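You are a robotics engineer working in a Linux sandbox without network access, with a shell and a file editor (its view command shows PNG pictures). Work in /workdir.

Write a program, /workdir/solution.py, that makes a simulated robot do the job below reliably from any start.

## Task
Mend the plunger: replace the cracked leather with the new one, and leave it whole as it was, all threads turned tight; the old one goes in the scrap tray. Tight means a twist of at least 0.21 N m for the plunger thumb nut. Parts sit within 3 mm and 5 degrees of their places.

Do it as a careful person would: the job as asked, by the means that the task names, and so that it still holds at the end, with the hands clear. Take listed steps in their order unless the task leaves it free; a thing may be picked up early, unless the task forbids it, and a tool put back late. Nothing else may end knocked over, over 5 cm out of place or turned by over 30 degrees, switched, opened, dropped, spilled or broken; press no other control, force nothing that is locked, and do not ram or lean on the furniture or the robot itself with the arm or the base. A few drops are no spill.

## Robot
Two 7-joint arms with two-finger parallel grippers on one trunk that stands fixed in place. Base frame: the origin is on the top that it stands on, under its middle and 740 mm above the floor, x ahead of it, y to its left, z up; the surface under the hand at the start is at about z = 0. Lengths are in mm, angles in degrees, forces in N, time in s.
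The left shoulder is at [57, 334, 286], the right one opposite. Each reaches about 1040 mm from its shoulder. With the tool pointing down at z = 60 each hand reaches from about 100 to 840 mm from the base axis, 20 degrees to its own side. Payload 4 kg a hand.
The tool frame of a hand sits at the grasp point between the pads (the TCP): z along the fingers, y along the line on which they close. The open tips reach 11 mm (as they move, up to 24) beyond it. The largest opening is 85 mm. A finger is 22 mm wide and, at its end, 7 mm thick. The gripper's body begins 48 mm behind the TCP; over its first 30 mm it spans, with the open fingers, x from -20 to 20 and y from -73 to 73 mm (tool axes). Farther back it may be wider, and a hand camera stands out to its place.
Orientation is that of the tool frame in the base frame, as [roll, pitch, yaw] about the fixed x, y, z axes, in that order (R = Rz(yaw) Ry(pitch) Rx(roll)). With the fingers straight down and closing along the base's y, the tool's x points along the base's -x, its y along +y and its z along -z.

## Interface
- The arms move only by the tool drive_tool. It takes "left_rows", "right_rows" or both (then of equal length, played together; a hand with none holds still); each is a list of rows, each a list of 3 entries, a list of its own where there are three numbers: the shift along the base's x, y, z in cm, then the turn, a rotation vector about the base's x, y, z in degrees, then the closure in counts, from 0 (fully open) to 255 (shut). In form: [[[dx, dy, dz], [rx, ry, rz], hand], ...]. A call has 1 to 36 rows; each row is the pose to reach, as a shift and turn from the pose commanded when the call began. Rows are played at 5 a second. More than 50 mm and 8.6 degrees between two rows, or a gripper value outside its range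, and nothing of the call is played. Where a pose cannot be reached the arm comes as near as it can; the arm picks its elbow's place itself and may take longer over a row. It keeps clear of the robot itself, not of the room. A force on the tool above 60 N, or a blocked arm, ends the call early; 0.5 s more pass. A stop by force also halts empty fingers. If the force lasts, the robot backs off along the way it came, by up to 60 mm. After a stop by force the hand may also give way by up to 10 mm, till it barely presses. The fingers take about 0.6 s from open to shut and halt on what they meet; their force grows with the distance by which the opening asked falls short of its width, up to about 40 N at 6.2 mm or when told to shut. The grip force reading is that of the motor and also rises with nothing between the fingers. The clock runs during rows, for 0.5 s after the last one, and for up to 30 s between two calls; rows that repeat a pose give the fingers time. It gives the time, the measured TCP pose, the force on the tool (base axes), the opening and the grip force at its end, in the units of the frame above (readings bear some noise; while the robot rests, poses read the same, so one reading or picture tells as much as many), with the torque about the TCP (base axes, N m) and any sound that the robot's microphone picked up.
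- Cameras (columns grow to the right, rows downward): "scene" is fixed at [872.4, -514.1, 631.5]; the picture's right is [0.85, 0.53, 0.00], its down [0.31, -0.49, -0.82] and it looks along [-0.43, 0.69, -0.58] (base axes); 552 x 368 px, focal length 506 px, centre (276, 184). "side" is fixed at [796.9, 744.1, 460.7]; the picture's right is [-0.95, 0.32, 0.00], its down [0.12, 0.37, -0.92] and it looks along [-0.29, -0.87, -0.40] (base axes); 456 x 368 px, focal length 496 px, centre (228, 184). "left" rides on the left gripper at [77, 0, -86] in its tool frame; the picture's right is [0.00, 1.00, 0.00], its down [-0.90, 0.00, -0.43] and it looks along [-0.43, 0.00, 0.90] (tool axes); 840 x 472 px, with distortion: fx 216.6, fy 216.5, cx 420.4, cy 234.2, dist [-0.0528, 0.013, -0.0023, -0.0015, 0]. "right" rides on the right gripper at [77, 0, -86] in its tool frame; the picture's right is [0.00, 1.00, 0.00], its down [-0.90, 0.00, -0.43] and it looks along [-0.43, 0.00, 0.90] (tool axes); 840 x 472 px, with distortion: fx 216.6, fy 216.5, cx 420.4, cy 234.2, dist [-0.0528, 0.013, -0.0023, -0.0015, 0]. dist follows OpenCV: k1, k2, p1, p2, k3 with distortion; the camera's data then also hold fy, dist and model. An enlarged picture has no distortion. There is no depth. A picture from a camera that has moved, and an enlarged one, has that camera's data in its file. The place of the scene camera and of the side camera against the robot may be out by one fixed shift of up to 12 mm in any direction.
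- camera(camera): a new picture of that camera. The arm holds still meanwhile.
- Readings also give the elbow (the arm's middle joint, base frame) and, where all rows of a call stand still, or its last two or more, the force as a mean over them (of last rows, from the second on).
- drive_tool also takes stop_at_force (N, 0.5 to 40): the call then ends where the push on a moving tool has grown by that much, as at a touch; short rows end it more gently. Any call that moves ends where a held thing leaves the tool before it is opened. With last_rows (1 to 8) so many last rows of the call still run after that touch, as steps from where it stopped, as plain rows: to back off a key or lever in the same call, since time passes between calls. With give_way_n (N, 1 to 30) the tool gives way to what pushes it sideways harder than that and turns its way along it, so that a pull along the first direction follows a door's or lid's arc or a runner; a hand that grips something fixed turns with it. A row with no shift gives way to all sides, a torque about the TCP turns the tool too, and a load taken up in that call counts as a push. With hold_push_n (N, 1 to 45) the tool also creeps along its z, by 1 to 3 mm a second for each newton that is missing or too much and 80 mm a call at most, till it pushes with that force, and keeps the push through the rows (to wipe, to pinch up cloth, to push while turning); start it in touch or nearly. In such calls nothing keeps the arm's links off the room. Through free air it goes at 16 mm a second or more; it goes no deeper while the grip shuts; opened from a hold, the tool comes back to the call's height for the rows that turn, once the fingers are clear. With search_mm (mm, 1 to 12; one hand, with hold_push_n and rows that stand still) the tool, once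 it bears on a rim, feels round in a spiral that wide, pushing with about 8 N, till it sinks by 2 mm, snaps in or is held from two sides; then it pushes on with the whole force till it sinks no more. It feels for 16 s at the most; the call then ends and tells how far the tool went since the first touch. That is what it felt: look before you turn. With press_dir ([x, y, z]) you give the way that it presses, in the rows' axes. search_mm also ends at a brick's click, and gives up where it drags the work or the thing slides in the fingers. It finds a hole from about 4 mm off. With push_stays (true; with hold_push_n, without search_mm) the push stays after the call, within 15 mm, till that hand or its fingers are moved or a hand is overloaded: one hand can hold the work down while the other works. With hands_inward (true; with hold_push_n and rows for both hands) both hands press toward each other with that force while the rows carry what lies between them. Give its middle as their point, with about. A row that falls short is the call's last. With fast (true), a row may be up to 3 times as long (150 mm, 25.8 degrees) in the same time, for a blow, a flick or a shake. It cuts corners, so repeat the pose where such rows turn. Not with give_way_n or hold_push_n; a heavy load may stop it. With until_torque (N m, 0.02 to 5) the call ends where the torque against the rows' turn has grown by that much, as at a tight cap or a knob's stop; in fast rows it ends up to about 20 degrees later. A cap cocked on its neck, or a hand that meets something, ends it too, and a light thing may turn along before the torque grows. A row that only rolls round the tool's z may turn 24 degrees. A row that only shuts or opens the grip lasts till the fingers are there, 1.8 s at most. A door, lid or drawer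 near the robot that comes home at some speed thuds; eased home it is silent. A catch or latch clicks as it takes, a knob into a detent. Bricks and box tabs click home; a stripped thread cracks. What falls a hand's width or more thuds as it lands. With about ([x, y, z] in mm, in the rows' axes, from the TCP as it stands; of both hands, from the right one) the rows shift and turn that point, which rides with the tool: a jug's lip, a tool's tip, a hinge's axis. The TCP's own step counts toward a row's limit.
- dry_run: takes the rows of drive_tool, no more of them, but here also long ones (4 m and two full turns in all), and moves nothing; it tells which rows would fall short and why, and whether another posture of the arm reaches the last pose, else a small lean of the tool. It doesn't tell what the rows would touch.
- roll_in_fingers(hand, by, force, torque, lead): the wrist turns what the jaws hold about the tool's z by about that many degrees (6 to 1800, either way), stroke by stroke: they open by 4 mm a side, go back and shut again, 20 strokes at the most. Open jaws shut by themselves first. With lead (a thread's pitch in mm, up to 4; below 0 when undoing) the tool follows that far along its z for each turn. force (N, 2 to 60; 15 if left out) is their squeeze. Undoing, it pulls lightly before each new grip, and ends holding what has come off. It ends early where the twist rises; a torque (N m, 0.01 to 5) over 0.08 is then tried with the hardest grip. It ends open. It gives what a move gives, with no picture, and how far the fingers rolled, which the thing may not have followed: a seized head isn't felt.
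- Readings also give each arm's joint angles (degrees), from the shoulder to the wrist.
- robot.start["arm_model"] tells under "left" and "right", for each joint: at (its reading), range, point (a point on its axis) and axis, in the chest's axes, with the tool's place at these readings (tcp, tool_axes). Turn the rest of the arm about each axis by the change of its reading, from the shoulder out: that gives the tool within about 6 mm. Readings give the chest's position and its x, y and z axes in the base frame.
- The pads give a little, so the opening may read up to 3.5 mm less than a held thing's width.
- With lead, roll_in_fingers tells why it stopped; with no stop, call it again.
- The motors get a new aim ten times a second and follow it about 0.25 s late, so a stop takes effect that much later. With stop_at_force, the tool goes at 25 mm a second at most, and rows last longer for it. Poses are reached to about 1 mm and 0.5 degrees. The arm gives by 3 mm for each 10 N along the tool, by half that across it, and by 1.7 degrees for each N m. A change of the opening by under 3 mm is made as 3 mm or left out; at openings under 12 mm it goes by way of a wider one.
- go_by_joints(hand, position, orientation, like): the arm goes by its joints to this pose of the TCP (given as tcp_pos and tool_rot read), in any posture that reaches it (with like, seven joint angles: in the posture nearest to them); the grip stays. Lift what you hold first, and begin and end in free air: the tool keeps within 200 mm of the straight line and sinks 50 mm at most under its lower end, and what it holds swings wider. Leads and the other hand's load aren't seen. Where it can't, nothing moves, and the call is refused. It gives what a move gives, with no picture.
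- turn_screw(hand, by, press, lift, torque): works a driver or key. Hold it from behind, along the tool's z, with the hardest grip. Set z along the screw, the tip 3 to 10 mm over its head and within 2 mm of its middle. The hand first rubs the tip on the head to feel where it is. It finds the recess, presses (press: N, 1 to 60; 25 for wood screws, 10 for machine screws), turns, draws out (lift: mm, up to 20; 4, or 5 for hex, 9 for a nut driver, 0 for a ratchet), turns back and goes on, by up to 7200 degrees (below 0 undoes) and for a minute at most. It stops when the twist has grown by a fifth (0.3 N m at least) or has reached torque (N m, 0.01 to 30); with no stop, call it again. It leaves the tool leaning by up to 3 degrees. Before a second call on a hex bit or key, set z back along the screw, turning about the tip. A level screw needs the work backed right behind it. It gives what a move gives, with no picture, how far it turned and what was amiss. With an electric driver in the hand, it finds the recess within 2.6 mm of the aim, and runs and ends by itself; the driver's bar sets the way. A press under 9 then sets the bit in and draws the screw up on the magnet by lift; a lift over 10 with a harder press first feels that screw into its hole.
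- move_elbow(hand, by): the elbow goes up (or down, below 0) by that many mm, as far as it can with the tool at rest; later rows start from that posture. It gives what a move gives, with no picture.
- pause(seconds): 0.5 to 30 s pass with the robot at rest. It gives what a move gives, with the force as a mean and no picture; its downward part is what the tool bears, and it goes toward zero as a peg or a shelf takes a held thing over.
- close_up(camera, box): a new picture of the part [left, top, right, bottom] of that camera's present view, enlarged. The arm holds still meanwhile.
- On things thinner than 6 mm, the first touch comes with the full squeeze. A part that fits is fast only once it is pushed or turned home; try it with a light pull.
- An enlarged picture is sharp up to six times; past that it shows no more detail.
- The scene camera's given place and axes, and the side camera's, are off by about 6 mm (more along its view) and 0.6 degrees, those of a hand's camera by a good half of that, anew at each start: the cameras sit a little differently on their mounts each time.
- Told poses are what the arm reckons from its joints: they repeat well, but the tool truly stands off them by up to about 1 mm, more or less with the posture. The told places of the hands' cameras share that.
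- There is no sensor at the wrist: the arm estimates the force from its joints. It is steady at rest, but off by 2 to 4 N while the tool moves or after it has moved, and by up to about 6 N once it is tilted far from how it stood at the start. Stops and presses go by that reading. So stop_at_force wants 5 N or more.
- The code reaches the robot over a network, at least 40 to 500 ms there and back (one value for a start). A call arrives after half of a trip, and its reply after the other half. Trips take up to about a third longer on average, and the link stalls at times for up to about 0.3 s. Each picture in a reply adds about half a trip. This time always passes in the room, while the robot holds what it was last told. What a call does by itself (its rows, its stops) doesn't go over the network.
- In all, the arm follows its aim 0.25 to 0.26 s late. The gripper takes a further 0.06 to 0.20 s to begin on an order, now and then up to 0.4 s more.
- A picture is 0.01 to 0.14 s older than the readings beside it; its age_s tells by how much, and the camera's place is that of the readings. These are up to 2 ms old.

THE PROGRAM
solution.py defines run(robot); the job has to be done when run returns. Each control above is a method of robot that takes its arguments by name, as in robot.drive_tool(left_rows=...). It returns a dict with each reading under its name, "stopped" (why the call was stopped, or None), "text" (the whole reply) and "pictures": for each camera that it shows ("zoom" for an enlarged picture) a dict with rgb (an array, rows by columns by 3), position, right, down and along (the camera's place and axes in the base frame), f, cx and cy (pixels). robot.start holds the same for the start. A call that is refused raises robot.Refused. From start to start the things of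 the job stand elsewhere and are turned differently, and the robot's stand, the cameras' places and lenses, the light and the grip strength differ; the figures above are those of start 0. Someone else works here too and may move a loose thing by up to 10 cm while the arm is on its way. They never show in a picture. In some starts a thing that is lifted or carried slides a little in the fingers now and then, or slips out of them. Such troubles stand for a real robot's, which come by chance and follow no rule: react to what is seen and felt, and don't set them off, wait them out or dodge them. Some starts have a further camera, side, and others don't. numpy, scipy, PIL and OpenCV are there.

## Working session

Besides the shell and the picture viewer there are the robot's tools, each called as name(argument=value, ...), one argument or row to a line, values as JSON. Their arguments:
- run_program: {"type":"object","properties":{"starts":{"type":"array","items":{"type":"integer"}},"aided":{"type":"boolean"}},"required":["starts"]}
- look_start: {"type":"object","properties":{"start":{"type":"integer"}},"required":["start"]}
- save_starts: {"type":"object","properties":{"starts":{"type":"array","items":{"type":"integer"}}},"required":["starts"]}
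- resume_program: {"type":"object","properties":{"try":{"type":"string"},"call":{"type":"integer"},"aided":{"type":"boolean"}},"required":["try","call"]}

Start 0 reads:
time_s: 0.0
left_tcp_pos: [471.8, 270.9, 330.7]
left_tool_rot: [179.8, 0.3, 180.0]
left_contact_force: [0.0, 0.0, 0.1]
left_ft_torque: [0.0, -0.02, 0.01]
left_opening: 85.3
left_grip_force: 0.0
left_joint angles: [-33.8, 26.3, -65.3, 83.9, 24.1, 84.7, 148.6]
left_elbow: [206.0, 438.2, 665.9]
right_tcp_pos: [438.7, -137.8, 299.3]
right_tool_rot: [180.0, 0.1, -180.0]
right_contact_force: [-0.3, -0.3, -0.4]
right_ft_torque: [0.02, -0.01, 0.06]
right_opening: 85.3
right_grip_force: 0.0
right_joint angles: [0.8, 20.5, -36.8, 87.2, 12.5, 76.3, 141.3]
right_elbow: [203.9, -335.0, 681.0]
chest position: [-0.0, 0.0, 286.0]
chest axes: [[1.0, 0.0, 0.0], [0.0, 1.0, 0.0], [0.0, 0.0, 1.0]]
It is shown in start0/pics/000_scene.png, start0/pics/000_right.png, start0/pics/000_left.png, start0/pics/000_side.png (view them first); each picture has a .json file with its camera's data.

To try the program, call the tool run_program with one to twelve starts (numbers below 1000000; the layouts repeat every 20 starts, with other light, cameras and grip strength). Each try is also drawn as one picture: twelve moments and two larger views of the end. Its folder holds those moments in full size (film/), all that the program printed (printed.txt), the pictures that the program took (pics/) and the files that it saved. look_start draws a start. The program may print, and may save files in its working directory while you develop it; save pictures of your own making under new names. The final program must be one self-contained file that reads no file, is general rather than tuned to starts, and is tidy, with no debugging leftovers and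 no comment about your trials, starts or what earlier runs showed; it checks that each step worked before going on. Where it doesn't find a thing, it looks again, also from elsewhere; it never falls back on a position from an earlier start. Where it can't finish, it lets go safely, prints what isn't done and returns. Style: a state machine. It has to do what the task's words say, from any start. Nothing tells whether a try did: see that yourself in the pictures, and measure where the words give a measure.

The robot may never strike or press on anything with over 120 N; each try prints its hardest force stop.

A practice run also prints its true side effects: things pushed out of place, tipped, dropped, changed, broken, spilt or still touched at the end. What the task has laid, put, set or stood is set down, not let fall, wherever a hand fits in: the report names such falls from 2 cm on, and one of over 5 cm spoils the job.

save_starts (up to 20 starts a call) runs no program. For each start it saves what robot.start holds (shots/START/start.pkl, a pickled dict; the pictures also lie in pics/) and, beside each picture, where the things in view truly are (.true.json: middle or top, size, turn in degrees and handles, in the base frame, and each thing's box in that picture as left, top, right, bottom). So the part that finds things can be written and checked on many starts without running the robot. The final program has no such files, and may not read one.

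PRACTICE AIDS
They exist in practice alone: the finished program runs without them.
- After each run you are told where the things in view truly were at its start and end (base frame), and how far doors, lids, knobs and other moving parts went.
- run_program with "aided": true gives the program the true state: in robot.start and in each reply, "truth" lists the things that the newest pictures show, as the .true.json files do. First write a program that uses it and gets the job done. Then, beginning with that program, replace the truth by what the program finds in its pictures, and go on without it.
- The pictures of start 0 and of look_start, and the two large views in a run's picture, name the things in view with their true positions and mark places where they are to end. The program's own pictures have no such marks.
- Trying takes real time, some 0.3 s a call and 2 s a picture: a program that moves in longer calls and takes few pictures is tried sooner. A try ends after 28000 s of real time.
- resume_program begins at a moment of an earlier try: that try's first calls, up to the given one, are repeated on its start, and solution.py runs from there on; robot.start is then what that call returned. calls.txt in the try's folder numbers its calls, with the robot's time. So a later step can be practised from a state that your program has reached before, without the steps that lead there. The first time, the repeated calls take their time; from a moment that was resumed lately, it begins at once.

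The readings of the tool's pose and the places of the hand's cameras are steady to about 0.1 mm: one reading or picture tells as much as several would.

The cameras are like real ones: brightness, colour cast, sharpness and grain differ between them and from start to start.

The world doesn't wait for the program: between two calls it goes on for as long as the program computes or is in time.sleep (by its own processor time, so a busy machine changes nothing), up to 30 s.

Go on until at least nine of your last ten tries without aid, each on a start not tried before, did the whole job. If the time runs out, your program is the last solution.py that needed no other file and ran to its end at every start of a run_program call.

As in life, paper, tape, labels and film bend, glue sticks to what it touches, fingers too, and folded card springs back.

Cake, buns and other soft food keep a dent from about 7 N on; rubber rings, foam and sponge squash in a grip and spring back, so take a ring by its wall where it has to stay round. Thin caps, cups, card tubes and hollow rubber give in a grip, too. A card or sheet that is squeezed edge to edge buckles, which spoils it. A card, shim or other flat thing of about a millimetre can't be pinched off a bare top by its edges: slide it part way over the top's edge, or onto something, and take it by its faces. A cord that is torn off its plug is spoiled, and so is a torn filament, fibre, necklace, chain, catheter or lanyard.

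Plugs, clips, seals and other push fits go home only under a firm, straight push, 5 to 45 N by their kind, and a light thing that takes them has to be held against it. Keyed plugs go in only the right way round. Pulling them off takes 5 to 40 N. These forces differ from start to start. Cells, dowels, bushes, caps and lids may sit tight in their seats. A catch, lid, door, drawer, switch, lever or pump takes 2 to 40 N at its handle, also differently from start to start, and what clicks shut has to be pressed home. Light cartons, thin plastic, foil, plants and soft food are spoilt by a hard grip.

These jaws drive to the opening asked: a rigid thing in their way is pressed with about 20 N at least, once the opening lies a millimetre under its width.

```bash
cd /workdir && ls -laR . | head -50 && cat start0/pics/*.json
```

```text
.:
total 16
drwxr-xr-x  4 agent agent 4096 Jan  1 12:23 .
drwxr-xr-x 22 root  root  4096 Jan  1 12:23 ..
drwxr-xr-x  2 agent agent 4096 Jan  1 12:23 pics
drwxr-xr-x  3 agent agent 4096 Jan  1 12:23 start0

./pics:
total 8
drwxr-xr-x 2 agent agent 4096 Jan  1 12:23 .
drwxr-xr-x 4 agent agent 4096 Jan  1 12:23 ..

./start0:
total 12
drwxr-xr-x 3 agent agent 4096 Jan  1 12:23 .
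drwxr-xr-x 4 agent agent 4096 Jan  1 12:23 ..
drwxr-xr-x 2 agent agent 4096 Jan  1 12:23 pics

./start0/pics:
total 1800
drwxr-xr-x 2 agent agent   4096 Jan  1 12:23 .
drwxr-xr-x 3 agent agent   4096 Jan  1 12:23 ..
-rw-r--r-- 1 agent agent    272 Jan  1  1970 000_left.json
-rw-r--r-- 1 agent agent 575430 Jan  1  1970 000_left.png
-rw-r--r-- 1 agent agent    272 Jan  1  1970 000_right.json
-rw-r--r-- 1 agent agent 519719 Jan  1  1970 000_right.png
-rw-r--r-- 1 agent agent    195 Jan  1  1970 000_scene.json
-rw-r--r-- 1 agent agent 389689 Jan  1  1970 000_scene.png
-rw-r--r-- 1 agent agent    193 Jan  1  1970 000_side.json
-rw-r--r-- 1 agent agent 323619 Jan  1  1970 000_side.png
{"position": [394.3, 269.5, 415.9], "right": [-0.0012, 1.0, 0.0034], "down": [0.9005, -0.0004, 0.4348], "along": [0.4347, 0.0036, -0.9005], "f": 216.6, "cx": 420.4, "cy": 234.2, "fy": 216.5, "dist": [-0.0528, 0.013, -0.0023, -0.0015, 0], "model": "radial", "age_s": 0.024}{"position": [362.7, -137.0, 384.2], "right": [-0.0017, 1.0, 0.0008], "down": [0.9023, 0.0012, 0.4311], "along": [0.4311, 0.0015, -0.9023], "f": 216.6, "cx": 420.4, "cy": 234.2, "fy": 216.5, "dist": [-0.0528, 0.013, -0.0023, -0.0015, 0], "model": "radial", "age_s": 0.054}{"position": [872.4, -514.1, 631.5], "right": [0.8479, 0.5302, 0.0], "down": [0.3056, -0.4887, -0.8172], "along": [-0.4333, 0.6928, -0.5764], "f": 505.5, "cx": 276.0, "cy": 184.0, "age_s": 0.078}{"position": [796.9, 744.1, 460.7], "right": [-0.949, 0.3152, 0.0], "down": [0.1245, 0.3748, -0.9187], "along": [-0.2896, -0.8719, -0.395], "f": 495.5, "cx": 228.0, "cy": 184.0, "age_s": 0.068}
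```

View /workdir/start0/pics/000_scene.png

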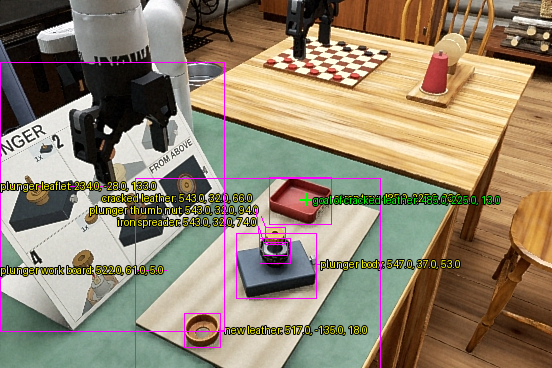

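View /workdir/start0/pics/000_right.png

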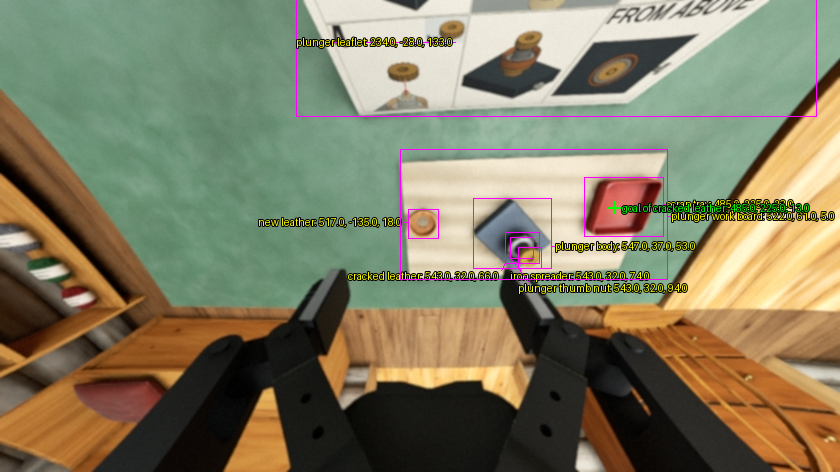

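View /workdir/start0/pics/000_left.png

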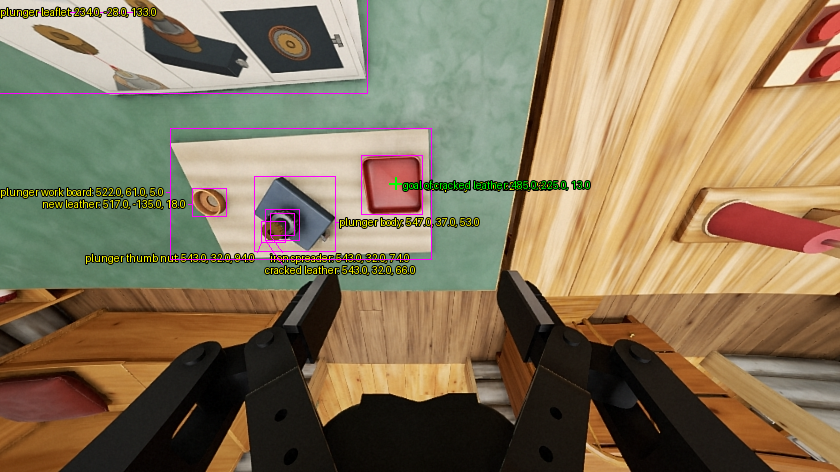

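View /workdir/start0/pics/000_side.png

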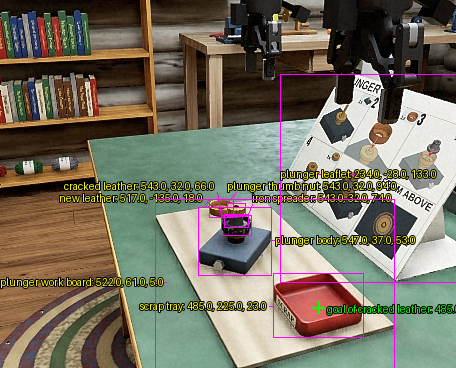

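save_starts(
  starts=[0,1,2,3,4,5,6,7,8,9,10,11,12,13,14,15,16,17,18,19],
)

```text
shots/0: start.pkl, pics/000_scene.true.json, pics/000_right.true.json, pics/000_left.true.json, pics/000_side.true.json
shots/1: start.pkl, pics/000_scene.true.json, pics/000_right.true.json, pics/000_left.true.json, pics/000_side.true.json
shots/2: start.pkl, pics/000_scene.true.json, pics/000_right.true.json, pics/000_left.true.json, pics/000_side.true.json
shots/3: start.pkl, pics/000_scene.true.json, pics/000_right.true.json, pics/000_left.true.json, pics/000_side.true.json
shots/4: start.pkl, pics/000_scene.true.json, pics/000_right.true.json, pics/000_left.true.json, pics/000_side.true.json
shots/5: start.pkl, pics/000_scene.true.json, pics/000_right.true.json, pics/000_left.true.json, pics/000_side.true.json
shots/6: start.pkl, pics/000_scene.true.json, pics/000_right.true.json, pics/000_left.true.json, pics/000_side.true.json
shots/7: start.pkl, pics/000_scene.true.json, pics/000_right.true.json, pics/000_left.true.json, pics/000_side.true.json
shots/8: start.pkl, pics/000_scene.true.json, pics/000_right.true.json, pics/000_left.true.json, pics/000_side.true.json
shots/9: start.pkl, pics/000_scene.true.json, pics/000_right.true.json, pics/000_left.true.json, pics/000_side.true.json
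shots/10: start.pkl, pics/000_scene.true.json, pics/000_right.true.json, pics/000_left.true.json, pics/000_side.true.json
shots/11: start.pkl, pics/000_scene.true.json, pics/000_right.true.json, pics/000_left.true.json, pics/000_side.true.json
shots/12: start.pkl, pics/000_scene.true.json, pics/000_right.true.json, pics/000_left.true.json, pics/000_side.true.json
shots/13: start.pkl, pics/000_scene.true.json, pics/000_right.true.json, pics/000_left.true.json, pics/000_side.true.json
shots/14: start.pkl, pics/000_scene.true.json, pics/000_right.true.json, pics/000_left.true.json, pics/000_side.true.json
shots/15: start.pkl, pics/000_scene.true.json, pics/000_right.true.json, pics/000_left.true.json, pics/000_side.true.json
shots/16: start.pkl, pics/000_scene.true.json, pics/000_right.true.json, pics/000_left.true.json, pics/000_side.true.json
shots/17: start.pkl, pics/000_scene.true.json, pics/000_right.true.json, pics/000_left.true.json, pics/000_side.true.json
shots/18: start.pkl, pics/000_scene.true.json, pics/000_right.true.json, pics/000_left.true.json, pics/000_side.true.json
shots/19: start.pkl, pics/000_scene.true.json, pics/000_right.true.json, pics/000_left.true.json, pics/000_side.true.json
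```

```bash
cd /workdir && nproc && free -g && python3 -c "import cv2, scipy, numpy, PIL; print(cv2.__version__, scipy.__version__, numpy.__version__, PIL.__version__)"; python3 --version; pip list 2>/dev/null
```

```text
2
               total        used        free      shared  buff/cache   available
Mem:               3           0           3           0           0           3
Swap:              0           0           0
4.12.0 1.16.1 2.3.5 12.3.0
Python 3.13.15
```

```bash
cd /workdir && ls -R shots/0 && cat shots/0/pics/000_left.true.json && python3 -c "
import pickle
s=pickle.load(open('shots/0/start.pkl','rb'))
for k,v in s.items():
    if k=='pictures':
        for c,p in v.items():
            print(c,{a:(b if a!='rgb' else b.shape) for a,b in p.items()})
    else: print(k,repr(v))
"
```

```text
shots/0:
pics
start.pkl

shots/0/pics:
000_left.json
000_left.png
000_left.true.json
000_right.json
000_right.png
000_right.true.json
000_scene.json
000_scene.png
000_scene.true.json
000_side.json
000_side.png
000_side.true.json
{"time_s": 0.0, "things": [{"name": "plunger body", "centre": [547.0, 37.0, 53.0], "size": [133.0, 90.0, 89.0], "yaw": 47.0, "tilt": 0, "foot_top_z": [9.0, 98.0], "box": [254, 176, 335, 251]}, {"name": "new leather", "centre": [517.0, -135.0, 18.0], "size": [52.0, 52.0, 17.0], "yaw": -40.0, "tilt": 0, "foot_top_z": [9.0, 26.0], "box": [192, 188, 226, 216]}, {"name": "iron spreader", "centre": [543.0, 32.0, 74.0], "size": [41.0, 41.0, 26.0], "yaw": 47.0, "tilt": 0, "foot_top_z": [61.0, 87.0], "box": [270, 213, 294, 235]}, {"name": "plunger thumb nut", "centre": [543.0, 32.0, 94.0], "size": [32.0, 32.0, 14.0], "yaw": 47.0, "tilt": 0, "foot_top_z": [87.0, 101.0], "box": [261, 221, 285, 242]}, {"name": "cracked leather", "centre": [543.0, 32.0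, 66.0], "size": [52.0, 52.0, 17.0], "yaw": 47.0, "tilt": 0, "foot_top_z": [58.0, 75.0], "box": [265, 209, 299, 240]}, {"name": "scrap", "top": [485.0, 225.0, 13.0], "size": [94.0, 94.0], "yaw": 92.0}, {"name": "plunger leaflet", "centre": [234.0, -28.0, 133.0], "size": [420.0, 193.0, 265.0], "yaw": 93.0, "tilt": 0, "foot_top_z": [0.0, 265.0], "box": [-103, -63, 367, 93]}, {"name": "scrap tray", "centre": [485.0, 225.0, 23.0], "size": [100.0, 100.0, 28.0], "yaw": 92.0, "tilt": 0, "foot_top_z": [9.0, 37.0], "box": [361, 155, 422, 214]}, {"name": "plunger work board", "centre": [522.0, 61.0, 5.0], "size": [460.0, 240.0, 9.0], "yaw": 92.0, "tilt": 0, "foot_top_z": [0.0, 9.0], "box": [170, 128, 431, 259]}]}stopped None
text 'time_s: 0.0\nleft_tcp_pos: [471.8, 270.9, 330.7]\nleft_tool_rot: [179.8, 0.3, 180.0]\nleft_contact_force: [0.0, 0.0, 0.1]\nleft_ft_torque: [0.0, -0.02, 0.01]\nleft_opening: 85.3\nleft_grip_force: 0.0\nleft_joint angles: [-33.8, 26.3, -65.3, 83.9, 24.1, 84.7, 148.6]\nleft_elbow: [206.0, 438.2, 665.9]\nright_tcp_pos: [438.7, -137.8, 299.3]\nright_tool_rot: [180.0, 0.1, -180.0]\nright_contact_force: [-0.3, -0.3, -0.4]\nright_ft_torque: [0.02, -0.01, 0.06]\nright_opening: 85.3\nright_grip_force: 0.0\nright_joint angles: [0.8, 20.5, -36.8, 87.2, 12.5, 76.3, 141.3]\nright_elbow: [203.9, -335.0, 681.0]\nchest position: [-0.0, 0.0, 286.0]\nchest axes: [[1.0, 0.0, 0.0], [0.0, 1.0, 0.0], [0.0, 0.0, 1.0]]'
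time_s 0.0
left_tcp_pos [471.8, 270.9, 330.7]
left_tool_rot [179.8, 0.3, 180.0]
left_contact_force [0.0, 0.0, 0.1]
left_ft_torque [0.0, -0.02, 0.01]
left_opening 85.3
left_grip_force 0.0
left_joint angles [-33.8, 26.3, -65.3, 83.9, 24.1, 84.7, 148.6]
left_elbow [206.0, 438.2, 665.9]
right_tcp_pos [438.7, -137.8, 299.3]
right_tool_rot [180.0, 0.1, -180.0]
right_contact_force [-0.3, -0.3, -0.4]
right_ft_torque [0.02, -0.01, 0.06]
right_opening 85.3
right_grip_force 0.0
right_joint angles [0.8, 20.5, -36.8, 87.2, 12.5, 76.3, 141.3]
right_elbow [203.9, -335.0, 681.0]
chest position [-0.0, 0.0, 286.0]
chest axes [[1.0, 0.0, 0.0], [0.0, 1.0, 0.0], [0.0, 0.0, 1.0]]
scene {'position': array([ 872.4, -514.1,  631.5]), 'right': array([0.8479, 0.5302, 0.    ]), 'down': array([ 0.3056, -0.4887, -0.8172]), 'along': array([-0.4333,  0.6928, -0.5764]), 'f': 505.5, 'cx': 276.0, 'cy': 184.0, 'age_s': 0.078, 'rgb': (368, 552, 3)}
right {'position': array([ 362.7, -137. ,  384.2]), 'right': array([-1.7e-03,  1.0e+00,  8.0e-04]), 'down': array([0.9023, 0.0012, 0.4311]), 'along': array([ 0.4311,  0.0015, -0.9023]), 'f': 216.6, 'cx': 420.4, 'cy': 234.2, 'fy': 216.5, 'dist': array([-0.0528,  0.013 , -0.0023, -0.0015,  0.    ]), 'model': 'radial', 'age_s': 0.054, 'rgb': (472, 840, 3)}
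left {'position': array([394.3, 269.5, 415.9]), 'right': array([-0.0012,  1.    ,  0.0034]), 'down': array([ 9.005e-01, -4.000e-04,  4.348e-01]), 'along': array([ 0.4347,  0.0036, -0.9005]), 'f': 216.6, 'cx': 420.4, 'cy': 234.2, 'fy': 216.5, 'dist': array([-0.0528,  0.013 , -0.0023, -0.0015,  0.    ]), 'model': 'radial', 'age_s': 0.024, 'rgb': (472, 840, 3)}
side {'position': array([796.9, 744.1, 460.7]), 'right': array([-0.949 ,  0.3152,  0.    ]), 'down': array([ 0.1245,  0.3748, -0.9187]), 'along': array([-0.2896, -0.8719, -0.395 ]), 'f': 495.5, 'cx': 228.0, 'cy': 184.0, 'age_s': 0.068, 'rgb': (368, 456, 3)}
arm_model {'left': {'at': [-33.76, 26.31, -65.29, 83.92, 24.15, 84.71, 148.65], 'range': [[-175.0, 175.0], [-126.0, 126.0], [-175.0, 175.0], [2.0, 145.0], [-175.0, 175.0], [-117.0, 117.0], [-175.0, 175.0]], 'point': [[60.0, 330.0, -128.3], [57.0, 334.5, 0.0], [131.0, 391.6, 188.6], [205.7, 438.3, 379.8], [380.2, 325.2, 363.7], [470.2, 270.2, 354.3], [471.0, 270.6, 186.8]], 'axis': [[0.0, 0.0, -1.0], [-0.5557, 0.8314, 0.0], [0.3685, 0.2463, 0.8964], [0.4447, 0.8001, -0.4026], [0.8508, -0.5179, -0.0893], [0.5203, 0.854, 0.0053], [0.0052, 0.003, -1.0]], 'slides': [False, False, False, False, False, False, False], 'tcp': [471.7, 271.0, 44.8], 'tool_axes': [[-1.0, 0.0, -0.0052], [0.0, 1.0, 0.003], [0.0052, 0.003, -1.0]]}, 'right': {'at': [0.8, 20.52, -36.77, 87.21, 12.48, 76.33, 141.26], 'range': [[-175.0, 175.0], [-126.0, 126.0], [-175.0, 175.0], [2.0, 145.0], [-175.0, 175.0], [-117.0, 117.0], [-175.0, 175.0]], 'point': [[60.0, -330.0, -128.3], [60.1, -335.4, 0.0], [133.9, -340.7, 197.1], [204.0, -334.6, 395.4], [358.3, -202.7, 347.8], [438.5, -138.1, 322.9], [438.6, -137.9, 155.5]], 'axis': [[0.0, 0.0, 1.0], [-0.014, 0.9999, 0.0], [-0.3505, -0.0049, -0.9366], [-0.5717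, 0.7932, 0.2098], [-0.758, -0.6085, 0.2349], [-0.6261, 0.7798, -0.0003], [-0.0013, -0.0006, 1.0]], 'slides': [False, False, False, False, False, False, False], 'tcp': [438.8, -137.8, 13.4], 'tool_axes': [[-1.0, -0.0004, -0.0013], [-0.0004, 1.0, 0.0006], [0.0013, 0.0006, -1.0]]}}
```

```bash
cd /workdir && cat > summ.py <<'EOF'
import json,glob,pickle,sys
for s in range(20):
    th={}
    for f in glob.glob(f'shots/{s}/pics/*.true.json'):
        for t in json.load(open(f))['things']:
            th[t['name']]=t
    st=pickle.load(open(f'shots/{s}/start.pkl','rb'))
    print('==',s,list(st['pictures']),st['left_tcp_pos'],st['right_tcp_pos'],st['chest position'], st['left_tool_rot'], st['right_tool_rot'])
    for n,t in sorted(th.items()):
        if n=='scrap': continue
        print('   %-20s'%n,t.get('centre',t.get('top')),t['size'],t['yaw'],t.get('foot_top_z'))
EOF
python3 summ.py
```

```text
== 0 ['scene', 'right', 'left', 'side'] [471.8, 270.9, 330.7] [438.7, -137.8, 299.3] [-0.0, 0.0, 286.0] [179.8, 0.3, 180.0] [180.0, 0.1, -180.0]
   cracked leather      [543.0, 32.0, 66.0] [52.0, 52.0, 17.0] 47.0 [58.0, 75.0]
   iron spreader        [543.0, 32.0, 74.0] [41.0, 41.0, 26.0] 47.0 [61.0, 87.0]
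   new leather          [517.0, -135.0, 18.0] [52.0, 52.0, 17.0] -40.0 [9.0, 26.0]
   plunger body         [547.0, 37.0, 53.0] [133.0, 90.0, 89.0] 47.0 [9.0, 98.0]
   plunger leaflet      [234.0, -28.0, 133.0] [420.0, 193.0, 265.0] 93.0 [0.0, 265.0]
   plunger thumb nut    [543.0, 32.0, 94.0] [32.0, 32.0, 14.0] 47.0 [87.0, 101.0]
   plunger work board   [522.0, 61.0, 5.0] [460.0, 240.0, 9.0] 92.0 [0.0, 9.0]
   scrap tray           [485.0, 225.0, 23.0] [100.0, 100.0, 28.0] 92.0 [9.0, 37.0]
== 1 ['scene', 'right', 'left', 'side'] [468.9, 274.8, 258.0] [442.1, -126.8, 272.9] [-0.0, 0.2, 285.8] [179.9, 0.1, 179.9] [180.0, 0.0, -180.0]
   cracked leather      [553.0, 38.0, 66.0] [52.0, 52.0, 17.0] 75.0 [58.0, 75.0]
   iron spreader        [553.0, 38.0, 74.0] [41.0, 41.0, 26.0] 75.0 [61.0, 87.0]
   new leather          [469.0, -180.0, 14.0] [52.0, 52.0, 17.0] -157.0 [-2.0, 29.0]
   plunger body         [555.0, 44.0, 53.0] [133.0, 90.0, 89.0] 75.0 [9.0, 98.0]
   plunger leaflet      [208.0, 58.0, 133.0] [420.0, 193.0, 265.0] 94.0 [0.0, 265.0]
   plunger thumb nut    [553.0, 38.0, 94.0] [32.0, 32.0, 14.0] 75.0 [87.0, 101.0]
   plunger work board   [526.0, 68.0, 5.0] [460.0, 240.0, 9.0] 89.0 [0.0, 9.0]
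   scrap tray           [498.0, 233.0, 23.0] [100.0, 100.0, 28.0] 89.0 [9.0, 37.0]
== 2 ['scene', 'right', 'left', 'side'] [435.2, 148.0, 343.0] [482.5, -250.5, 280.7] [0.1, 0.1, 285.7] [-180.0, 0.0, 180.0] [180.0, 0.0, -179.9]
   cracked leather      [447.0, -23.0, 66.0] [52.0, 52.0, 17.0] 78.0 [58.0, 75.0]
   iron spreader        [447.0, -23.0, 74.0] [41.0, 41.0, 26.0] 78.0 [61.0, 87.0]
   new leather          [512.0, -166.0, 18.0] [52.0, 52.0, 17.0] 29.0 [9.0, 26.0]
   plunger body         [449.0, -17.0, 53.0] [133.0, 90.0, 89.0] 78.0 [9.0, 98.0]
   plunger leaflet      [205.0, 34.0, 133.0] [420.0, 193.0, 265.0] 93.0 [0.0, 265.0]
   plunger thumb nut    [447.0, -23.0, 94.0] [32.0, 32.0, 14.0] 78.0 [87.0, 101.0]
   plunger work board   [474.0, 12.0, 5.0] [460.0, 240.0, 9.0] 92.0 [0.0, 9.0]
   scrap tray           [438.0, 176.0, 23.0] [100.0, 100.0, 28.0] 92.0 [9.0, 37.0]
== 3 ['scene', 'right', 'left', 'side'] [443.0, 123.1, 312.8] [425.5, -174.9, 338.7] [-0.2, -0.0, 285.7] [180.0, 0.0, 180.0] [-180.0, 0.0, 179.9]
   cracked leather      [563.0, -42.0, 66.0] [52.0, 52.0, 17.0] 90.0 [58.0, 75.0]
   iron spreader        [563.0, -42.0, 74.0] [41.0, 41.0, 26.0] 90.0 [61.0, 87.0]
   new leather          [519.0, -153.0, 18.0] [52.0, 52.0, 17.0] -115.0 [9.0, 26.0]
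   plunger body         [563.0, -36.0, 53.0] [133.0, 90.0, 89.0] 90.0 [9.0, 98.0]
   plunger leaflet      [265.0, 1.0, 133.0] [420.0, 193.0, 265.0] 91.0 [0.0, 265.0]
   plunger thumb nut    [563.0, -42.0, 94.0] [32.0, 32.0, 14.0] 90.0 [87.0, 101.0]
   plunger work board   [517.0, 1.0, 5.0] [460.0, 240.0, 9.0] 88.0 [0.0, 9.0]
   scrap tray           [491.0, 167.0, 23.0] [100.0, 100.0, 28.0] 88.0 [9.0, 37.0]
== 4 ['scene', 'right', 'left', 'side'] [421.2, 182.9, 324.8] [446.5, -108.0, 262.1] [-0.2, 0.2, 285.7] [180.0, 0.0, 179.9] [180.0, -0.1, -179.9]
   cracked leather      [433.0, 44.0, 66.0] [52.0, 52.0, 17.0] 128.0 [58.0, 75.0]
   iron spreader        [433.0, 44.0, 74.0] [41.0, 41.0, 26.0] 128.0 [61.0, 87.0]
   new leather          [468.0, -190.0, 18.0] [52.0, 52.0, 17.0] 75.0 [9.0, 26.0]
   plunger body         [429.0, 49.0, 53.0] [133.0, 90.0, 89.0] 128.0 [9.0, 98.0]
   plunger leaflet      [186.0, -6.0, 133.0] [420.0, 193.0, 265.0] 92.0 [0.0, 265.0]
   plunger thumb nut    [433.0, 44.0, 94.0] [32.0, 32.0, 14.0] 128.0 [87.0, 101.0]
   plunger work board   [437.0, 27.0, 5.0] [460.0, 240.0, 9.0] 93.0 [0.0, 9.0]
   scrap tray           [397.0, 190.0, 23.0] [100.0, 100.0, 28.0] 93.0 [9.0, 37.0]
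== 5 ['scene', 'right', 'left', 'side'] [436.9, 142.8, 339.3] [503.3, -205.6, 288.1] [-0.2, -0.2, 285.7] [-180.0, -0.1, 180.0] [-180.0, 0.0, 180.0]
   cracked leather      [511.0, -19.0, 66.0] [52.0, 52.0, 17.0] 124.0 [58.0, 75.0]
   iron spreader        [511.0, -19.0, 74.0] [41.0, 41.0, 26.0] 124.0 [61.0, 87.0]
   new leather          [534.0, -212.0, 18.0] [52.0, 52.0, 17.0] -18.0 [9.0, 26.0]
   plunger body         [508.0, -14.0, 53.0] [133.0, 90.0, 89.0] 124.0 [9.0, 98.0]
   plunger leaflet      [236.0, 10.0, 133.0] [420.0, 193.0, 265.0] 103.0 [0.0, 265.0]
   plunger thumb nut    [511.0, -19.0, 94.0] [32.0, 32.0, 14.0] 124.0 [87.0, 101.0]
   plunger work board   [518.0, -4.0, 5.0] [460.0, 240.0, 9.0] 90.0 [0.0, 9.0]
   scrap tray           [487.0, 160.0, 23.0] [100.0, 100.0, 28.0] 90.0 [9.0, 37.0]
== 6 ['scene', 'right', 'left', 'side'] [484.2, 246.1, 337.8] [436.4, -145.9, 285.8] [0.1, 0.2, 285.9] [-180.0, 0.0, -180.0] [-179.9, 0.0, -179.9]
   cracked leather      [507.0, -5.0, 66.0] [52.0, 52.0, 17.0] 114.0 [58.0, 75.0]
   iron spreader        [507.0, -5.0, 74.0] [41.0, 41.0, 26.0] 114.0 [61.0, 87.0]
   new leather          [504.0, -219.0, 15.0] [52.0, 52.0, 17.0] -55.0 [-4.0, 34.0]
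   plunger body         [504.0, 1.0, 53.0] [133.0, 90.0, 89.0] 114.0 [9.0, 98.0]
   plunger leaflet      [203.0, 23.0, 133.0] [420.0, 193.0, 265.0] 94.0 [0.0, 265.0]
   plunger thumb nut    [507.0, -5.0, 94.0] [32.0, 32.0, 14.0] 114.0 [87.0, 101.0]
   plunger work board   [501.0, 20.0, 5.0] [460.0, 240.0, 9.0] 91.0 [0.0, 9.0]
   scrap tray           [469.0, 184.0, 23.0] [100.0, 100.0, 28.0] 91.0 [9.0, 37.0]
== 7 ['scene', 'right', 'left', 'side'] [417.2, 193.2, 360.4] [426.3, -174.1, 347.2] [0.2, 0.1, 285.7] [-179.9, 0.1, -179.9] [-180.0, 0.0, 179.9]
   cracked leather      [508.0, 39.0, 66.0] [52.0, 52.0, 17.0] 99.0 [58.0, 75.0]
   iron spreader        [508.0, 39.0, 74.0] [41.0, 41.0, 26.0] 99.0 [61.0, 87.0]
   new leather          [469.0, -127.0, 18.0] [52.0, 52.0, 17.0] -76.0 [9.0, 26.0]
   plunger body         [507.0, 46.0, 53.0] [133.0, 90.0, 89.0] 99.0 [9.0, 98.0]
   plunger leaflet      [211.0, 29.0, 133.0] [420.0, 193.0, 265.0] 104.0 [0.0, 265.0]
   plunger thumb nut    [508.0, 39.0, 94.0] [32.0, 32.0, 14.0] 99.0 [87.0, 101.0]
   plunger work board   [514.0, 57.0, 5.0] [460.0, 240.0, 9.0] 91.0 [0.0, 9.0]
   scrap tray           [482.0, 222.0, 23.0] [100.0, 100.0, 28.0] 91.0 [9.0, 37.0]
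== 8 ['scene', 'right', 'left', 'side'] [364.6, 91.3, 343.0] [406.7, -214.4, 344.0] [0.1, 0.2, 285.8] [-180.0, 0.0, -180.0] [180.0, 0.1, -179.9]
   cracked leather      [469.0, -44.0, 66.0] [52.0, 52.0, 17.0] 97.0 [58.0, 75.0]
   iron spreader        [469.0, -44.0, 74.0] [41.0, 41.0, 26.0] 97.0 [61.0, 87.0]
   new leather          [466.0, -192.0, 18.0] [52.0, 52.0, 17.0] 67.0 [9.0, 26.0]
   plunger body         [468.0, -38.0, 53.0] [133.0, 90.0, 89.0] 97.0 [9.0, 98.0]
   plunger leaflet      [190.0, 18.0, 133.0] [420.0, 193.0, 265.0] 81.0 [0.0, 265.0]
   plunger thumb nut    [469.0, -44.0, 94.0] [32.0, 32.0, 14.0] 97.0 [87.0, 101.0]
   plunger work board   [516.0, -12.0, 5.0] [460.0, 240.0, 9.0] 88.0 [0.0, 9.0]
   scrap tray           [493.0, 154.0, 23.0] [100.0, 100.0, 28.0] 88.0 [9.0, 37.0]
== 9 ['scene', 'right', 'left', 'side'] [520.6, 317.0, 271.8] [435.8, -146.3, 343.4] [0.0, -0.0, 286.1] [-179.9, 0.0, -179.9] [180.0, 0.0, -180.0]
   cracked leather      [536.0, 32.0, 66.0] [52.0, 52.0, 17.0] 113.0 [58.0, 75.0]
   iron spreader        [536.0, 32.0, 74.0] [41.0, 41.0, 26.0] 113.0 [61.0, 87.0]
   new leather          [557.0, -164.0, 16.0] [52.0, 52.0, 17.0] -23.0 [-4.0, 37.0]
   plunger body         [533.0, 38.0, 53.0] [133.0, 90.0, 89.0] 113.0 [9.0, 98.0]
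   plunger leaflet      [212.0, 13.0, 133.0] [420.0, 193.0, 265.0] 96.0 [0.0, 265.0]
   plunger thumb nut    [536.0, 32.0, 94.0] [32.0, 32.0, 14.0] 113.0 [87.0, 101.0]
   plunger work board   [529.0, 69.0, 5.0] [460.0, 240.0, 9.0] 100.0 [0.0, 9.0]
   scrap tray           [471.0, 227.0, 23.0] [100.0, 100.0, 28.0] 100.0 [9.0, 37.0]
== 10 ['scene', 'right', 'left', 'side'] [504.4, 203.3, 271.7] [495.8, -222.3, 281.4] [0.1, -0.1, 285.8] [-180.0, 0.1, -179.9] [179.9, 0.1, -180.0]
   cracked leather      [443.0, 5.0, 66.0] [52.0, 52.0, 17.0] 42.0 [58.0, 75.0]
   iron spreader        [443.0, 5.0, 74.0] [41.0, 41.0, 26.0] 42.0 [61.0, 87.0]
   new leather          [380.0, -143.0, 18.0] [52.0, 52.0, 17.0] -171.0 [9.0, 26.0]
   plunger body         [448.0, 9.0, 53.0] [133.0, 90.0, 89.0] 42.0 [9.0, 98.0]
   plunger leaflet      [224.0, 172.0, 133.0] [420.0, 193.0, 265.0] 40.0 [0.0, 265.0]
   plunger thumb nut    [443.0, 5.0, 94.0] [32.0, 32.0, 14.0] 42.0 [87.0, 101.0]
   plunger work board   [459.0, 5.0, 5.0] [460.0, 240.0, 9.0] 53.0 [0.0, 9.0]
   scrap tray           [535.0, 154.0, 23.0] [100.0, 100.0, 28.0] 53.0 [9.0, 37.0]
== 11 ['scene', 'right', 'left', 'side'] [458.1, 292.2, 336.9] [430.1, -163.8, 271.5] [-0.2, -0.0, 285.8] [-179.9, 0.1, -179.9] [-179.9, 0.1, 180.0]
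   cracked leather      [557.0, 67.0, 66.0] [52.0, 52.0, 17.0] 119.0 [58.0, 75.0]
   iron spreader        [557.0, 67.0, 74.0] [41.0, 41.0, 26.0] 119.0 [61.0, 87.0]
   new leather          [477.0, -145.0, 18.0] [52.0, 52.0, 17.0] 167.0 [9.0, 26.0]
   plunger body         [554.0, 73.0, 53.0] [133.0, 90.0, 89.0] 119.0 [9.0, 98.0]
   plunger leaflet      [270.0, -42.0, 133.0] [420.0, 193.0, 265.0] 93.0 [0.0, 265.0]
   plunger thumb nut    [557.0, 67.0, 94.0] [32.0, 32.0, 14.0] 119.0 [87.0, 101.0]
   plunger work board   [528.0, 54.0, 5.0] [460.0, 240.0, 9.0] 94.0 [0.0, 9.0]
   scrap tray           [487.0, 216.0, 23.0] [100.0, 100.0, 28.0] 94.0 [9.0, 37.0]
== 12 ['scene', 'right', 'left', 'side'] [453.2, 75.6, 359.2] [378.2, -260.7, 342.4] [-0.1, 0.1, 285.6] [180.0, 0.0, -180.0] [179.9, 0.0, -179.8]
   cracked leather      [559.0, -105.0, 66.0] [52.0, 52.0, 17.0] 87.0 [58.0, 75.0]
   iron spreader        [559.0, -105.0, 74.0] [41.0, 41.0, 26.0] 87.0 [61.0, 87.0]
   new leather          [386.0, -193.0, 18.0] [52.0, 52.0, 17.0] 85.0 [9.0, 26.0]
   plunger body         [559.0, -99.0, 53.0] [133.0, 90.0, 89.0] 87.0 [9.0, 98.0]
   plunger leaflet      [196.0, 22.0, 133.0] [420.0, 193.0, 265.0] 88.0 [0.0, 265.0]
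   plunger thumb nut    [559.0, -105.0, 94.0] [32.0, 32.0, 14.0] 87.0 [87.0, 101.0]
   plunger work board   [522.0, 5.0, 5.0] [460.0, 240.0, 9.0] 81.0 [0.0, 9.0]
   scrap tray           [411.0, -8.0, 23.0] [100.0, 100.0, 28.0] -12.0 [9.0, 37.0]
== 13 ['scene', 'right', 'left', 'side'] [408.0, 212.6, 356.3] [362.0, -101.9, 345.4] [0.2, 0.0, 285.6] [180.0, 0.0, -180.0] [-180.0, 0.0, 180.0]
   cracked leather      [585.0, 93.0, 66.0] [52.0, 52.0, 17.0] 88.0 [58.0, 75.0]
   iron spreader        [585.0, 93.0, 74.0] [41.0, 41.0, 26.0] 88.0 [61.0, 87.0]
   new leather          [472.0, -134.0, 18.0] [52.0, 52.0, 17.0] -105.0 [9.0, 26.0]
   plunger body         [585.0, 100.0, 53.0] [133.0, 90.0, 89.0] 88.0 [9.0, 98.0]
   plunger leaflet      [241.0, 19.0, 133.0] [420.0, 193.0, 265.0] 93.0 [0.0, 265.0]
   plunger thumb nut    [585.0, 93.0, 94.0] [32.0, 32.0, 14.0] 88.0 [87.0, 101.0]
   plunger work board   [528.0, 75.0, 5.0] [460.0, 240.0, 9.0] 88.0 [0.0, 9.0]
   scrap tray           [455.0, 82.0, 23.0] [100.0, 100.0, 28.0] -114.0 [9.0, 37.0]
== 14 ['scene', 'right', 'left', 'side'] [453.6, 76.2, 357.7] [457.4, -294.8, 268.0] [-0.0, 0.0, 285.7] [-180.0, 0.0, -180.0] [-179.9, 0.0, 179.8]
   cracked leather      [616.0, -169.0, 66.0] [52.0, 52.0, 17.0] 26.0 [58.0, 75.0]
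   iron spreader        [616.0, -169.0, 74.0] [41.0, 41.0, 26.0] 26.0 [61.0, 87.0]
   new leather          [457.0, -87.0, 18.0] [52.0, 52.0, 17.0] -127.0 [9.0, 26.0]
   plunger body         [622.0, -166.0, 53.0] [133.0, 90.0, 89.0] 26.0 [9.0, 98.0]
   plunger leaflet      [693.0, 149.0, 133.0] [420.0, 193.0, 265.0] 15.0 [0.0, 265.0]
   plunger thumb nut    [616.0, -169.0, 94.0] [32.0, 32.0, 14.0] 26.0 [87.0, 101.0]
   plunger work board   [640.0, -166.0, 5.0] [460.0, 240.0, 9.0] -1.0 [0.0, 9.0]
== 15 ['scene', 'right', 'left', 'side'] [432.7, 155.4, 294.1] [493.1, -229.5, 304.4] [-0.1, -0.1, 285.8] [-180.0, 0.0, 180.0] [180.0, 0.1, 179.9]
   cracked leather      [509.0, 1.0, 66.0] [52.0, 52.0, 17.0] 96.0 [58.0, 75.0]
   iron spreader        [509.0, 1.0, 74.0] [41.0, 41.0, 26.0] 96.0 [61.0, 87.0]
   new leather          [423.0, -163.0, 18.0] [52.0, 52.0, 17.0] 139.0 [9.0, 26.0]
   plunger body         [509.0, 8.0, 53.0] [133.0, 90.0, 89.0] 96.0 [9.0, 98.0]
   plunger leaflet      [196.0, -18.0, 133.0] [420.0, 193.0, 265.0] 91.0 [0.0, 265.0]
   plunger thumb nut    [509.0, 1.0, 94.0] [32.0, 32.0, 14.0] 96.0 [87.0, 101.0]
   plunger work board   [481.0, 42.0, 5.0] [460.0, 240.0, 9.0] 98.0 [0.0, 9.0]
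   scrap tray           [427.0, 200.0, 23.0] [100.0, 100.0, 28.0] 98.0 [9.0, 37.0]
== 16 ['scene', 'right', 'left', 'side'] [368.9, 75.5, 336.9] [501.7, -420.5, 328.1] [0.1, -0.1, 285.7] [-179.9, 0.0, -180.0] [-180.0, 0.1, 180.0]
   cracked leather      [688.0, -159.0, 66.0] [52.0, 52.0, 17.0] -11.0 [58.0, 75.0]
   iron spreader        [688.0, -159.0, 74.0] [41.0, 41.0, 26.0] -11.0 [61.0, 87.0]
   new leather          [521.0, -194.0, 18.0] [52.0, 52.0, 17.0] -152.0 [9.0, 26.0]
   plunger body         [694.0, -160.0, 53.0] [133.0, 90.0, 89.0] -11.0 [9.0, 98.0]
   plunger leaflet      [721.0, 151.0, 133.0] [420.0, 193.0, 265.0] 0.0 [0.0, 265.0]
   plunger thumb nut    [688.0, -159.0, 94.0] [32.0, 32.0, 14.0] -11.0 [87.0, 101.0]
   plunger work board   [670.0, -161.0, 5.0] [460.0, 240.0, 9.0] 5.0 [0.0, 9.0]
== 17 ['scene', 'right', 'left', 'side'] [425.7, 173.8, 290.9] [425.7, -176.2, 331.7] [0.1, -0.1, 285.7] [-180.0, 0.0, 180.0] [179.9, 0.0, 180.0]
   cracked leather      [579.0, -50.0, 66.0] [52.0, 52.0, 17.0] 92.0 [58.0, 75.0]
   iron spreader        [579.0, -50.0, 74.0] [41.0, 41.0, 26.0] 92.0 [61.0, 87.0]
   new leather          [500.0, -192.0, 18.0] [52.0, 52.0, 17.0] -61.0 [9.0, 26.0]
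   plunger body         [578.0, -43.0, 53.0] [133.0, 90.0, 89.0] 92.0 [9.0, 98.0]
   plunger leaflet      [217.0, 7.0, 133.0] [420.0, 193.0, 265.0] 108.0 [0.0, 265.0]
   plunger thumb nut    [579.0, -50.0, 94.0] [32.0, 32.0, 14.0] 92.0 [87.0, 101.0]
   plunger work board   [517.0, 27.0, 5.0] [460.0, 240.0, 9.0] 91.0 [0.0, 9.0]
   scrap tray           [563.0, 88.0, 23.0] [100.0, 100.0, 28.0] -88.0 [9.0, 37.0]
== 18 ['scene', 'right', 'left', 'side'] [481.3, 251.9, 261.0] [435.0, -149.2, 344.8] [-0.2, -0.1, 285.6] [180.0, 0.0, -180.0] [-180.0, 0.0, 180.0]
   cracked leather      [604.0, 109.0, 66.0] [52.0, 52.0, 17.0] 83.0 [58.0, 75.0]
   iron spreader        [604.0, 109.0, 74.0] [41.0, 41.0, 26.0] 83.0 [61.0, 87.0]
   new leather          [496.0, -154.0, 14.0] [52.0, 52.0, 17.0] 18.0 [-2.0, 30.0]
   plunger body         [605.0, 116.0, 53.0] [133.0, 90.0, 89.0] 83.0 [9.0, 98.0]
   plunger leaflet      [246.0, -30.0, 133.0] [420.0, 193.0, 265.0] 93.0 [0.0, 265.0]
   plunger thumb nut    [604.0, 109.0, 94.0] [32.0, 32.0, 14.0] 83.0 [87.0, 101.0]
   plunger work board   [548.0, 88.0, 5.0] [460.0, 240.0, 9.0] 83.0 [0.0, 9.0]
   scrap tray           [485.0, 67.0, 23.0] [100.0, 100.0, 28.0] 83.0 [9.0, 37.0]
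== 19 ['scene', 'right', 'left', 'side'] [444.4, 117.7, 325.3] [417.1, -194.4, 329.6] [-0.0, 0.2, 285.7] [-180.0, 0.0, -179.9] [179.9, 0.1, 180.0]
   cracked leather      [466.0, -44.0, 66.0] [52.0, 52.0, 17.0] 101.0 [58.0, 75.0]
   iron spreader        [466.0, -44.0, 74.0] [41.0, 41.0, 26.0] 101.0 [61.0, 87.0]
   new leather          [428.0, -258.0, 18.0] [52.0, 52.0, 17.0] 50.0 [9.0, 26.0]
   plunger body         [465.0, -37.0, 53.0] [133.0, 90.0, 89.0] 101.0 [9.0, 98.0]
   plunger leaflet      [161.0, -54.0, 133.0] [420.0, 193.0, 265.0] 89.0 [0.0, 265.0]
   plunger thumb nut    [466.0, -44.0, 94.0] [32.0, 32.0, 14.0] 101.0 [87.0, 101.0]
   plunger work board   [465.0, -66.0, 5.0] [460.0, 240.0, 9.0] 92.0 [0.0, 9.0]
   scrap tray           [430.0, 98.0, 23.0] [100.0, 100.0, 28.0] 92.0 [9.0, 37.0]
```

```bash
cd /workdir && mkdir -p tmp && python3 -c "
import pickle,numpy as np,cv2
ims=[]
for s in range(20):
    st=pickle.load(open(f'shots/{s}/start.pkl','rb'))
    im=st['pictures']['scene']['rgb']
    im=cv2.resize(im,(480,320)).copy()
    cv2.putText(im,str(s),(5,25),0,1,(255,255,0),2)
    ims.append(im)
for k in range(2):
    sub=ims[k*10:k*10+10]+[np.zeros_like(ims[0])]*2
    g=np.vstack([np.hstack(sub[i*4:i*4+4]) for i in range(3)])
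    cv2.imwrite(f'tmp/scenes{k}.png',g[:,:,::-1])
"
```

```text
(no output)
```

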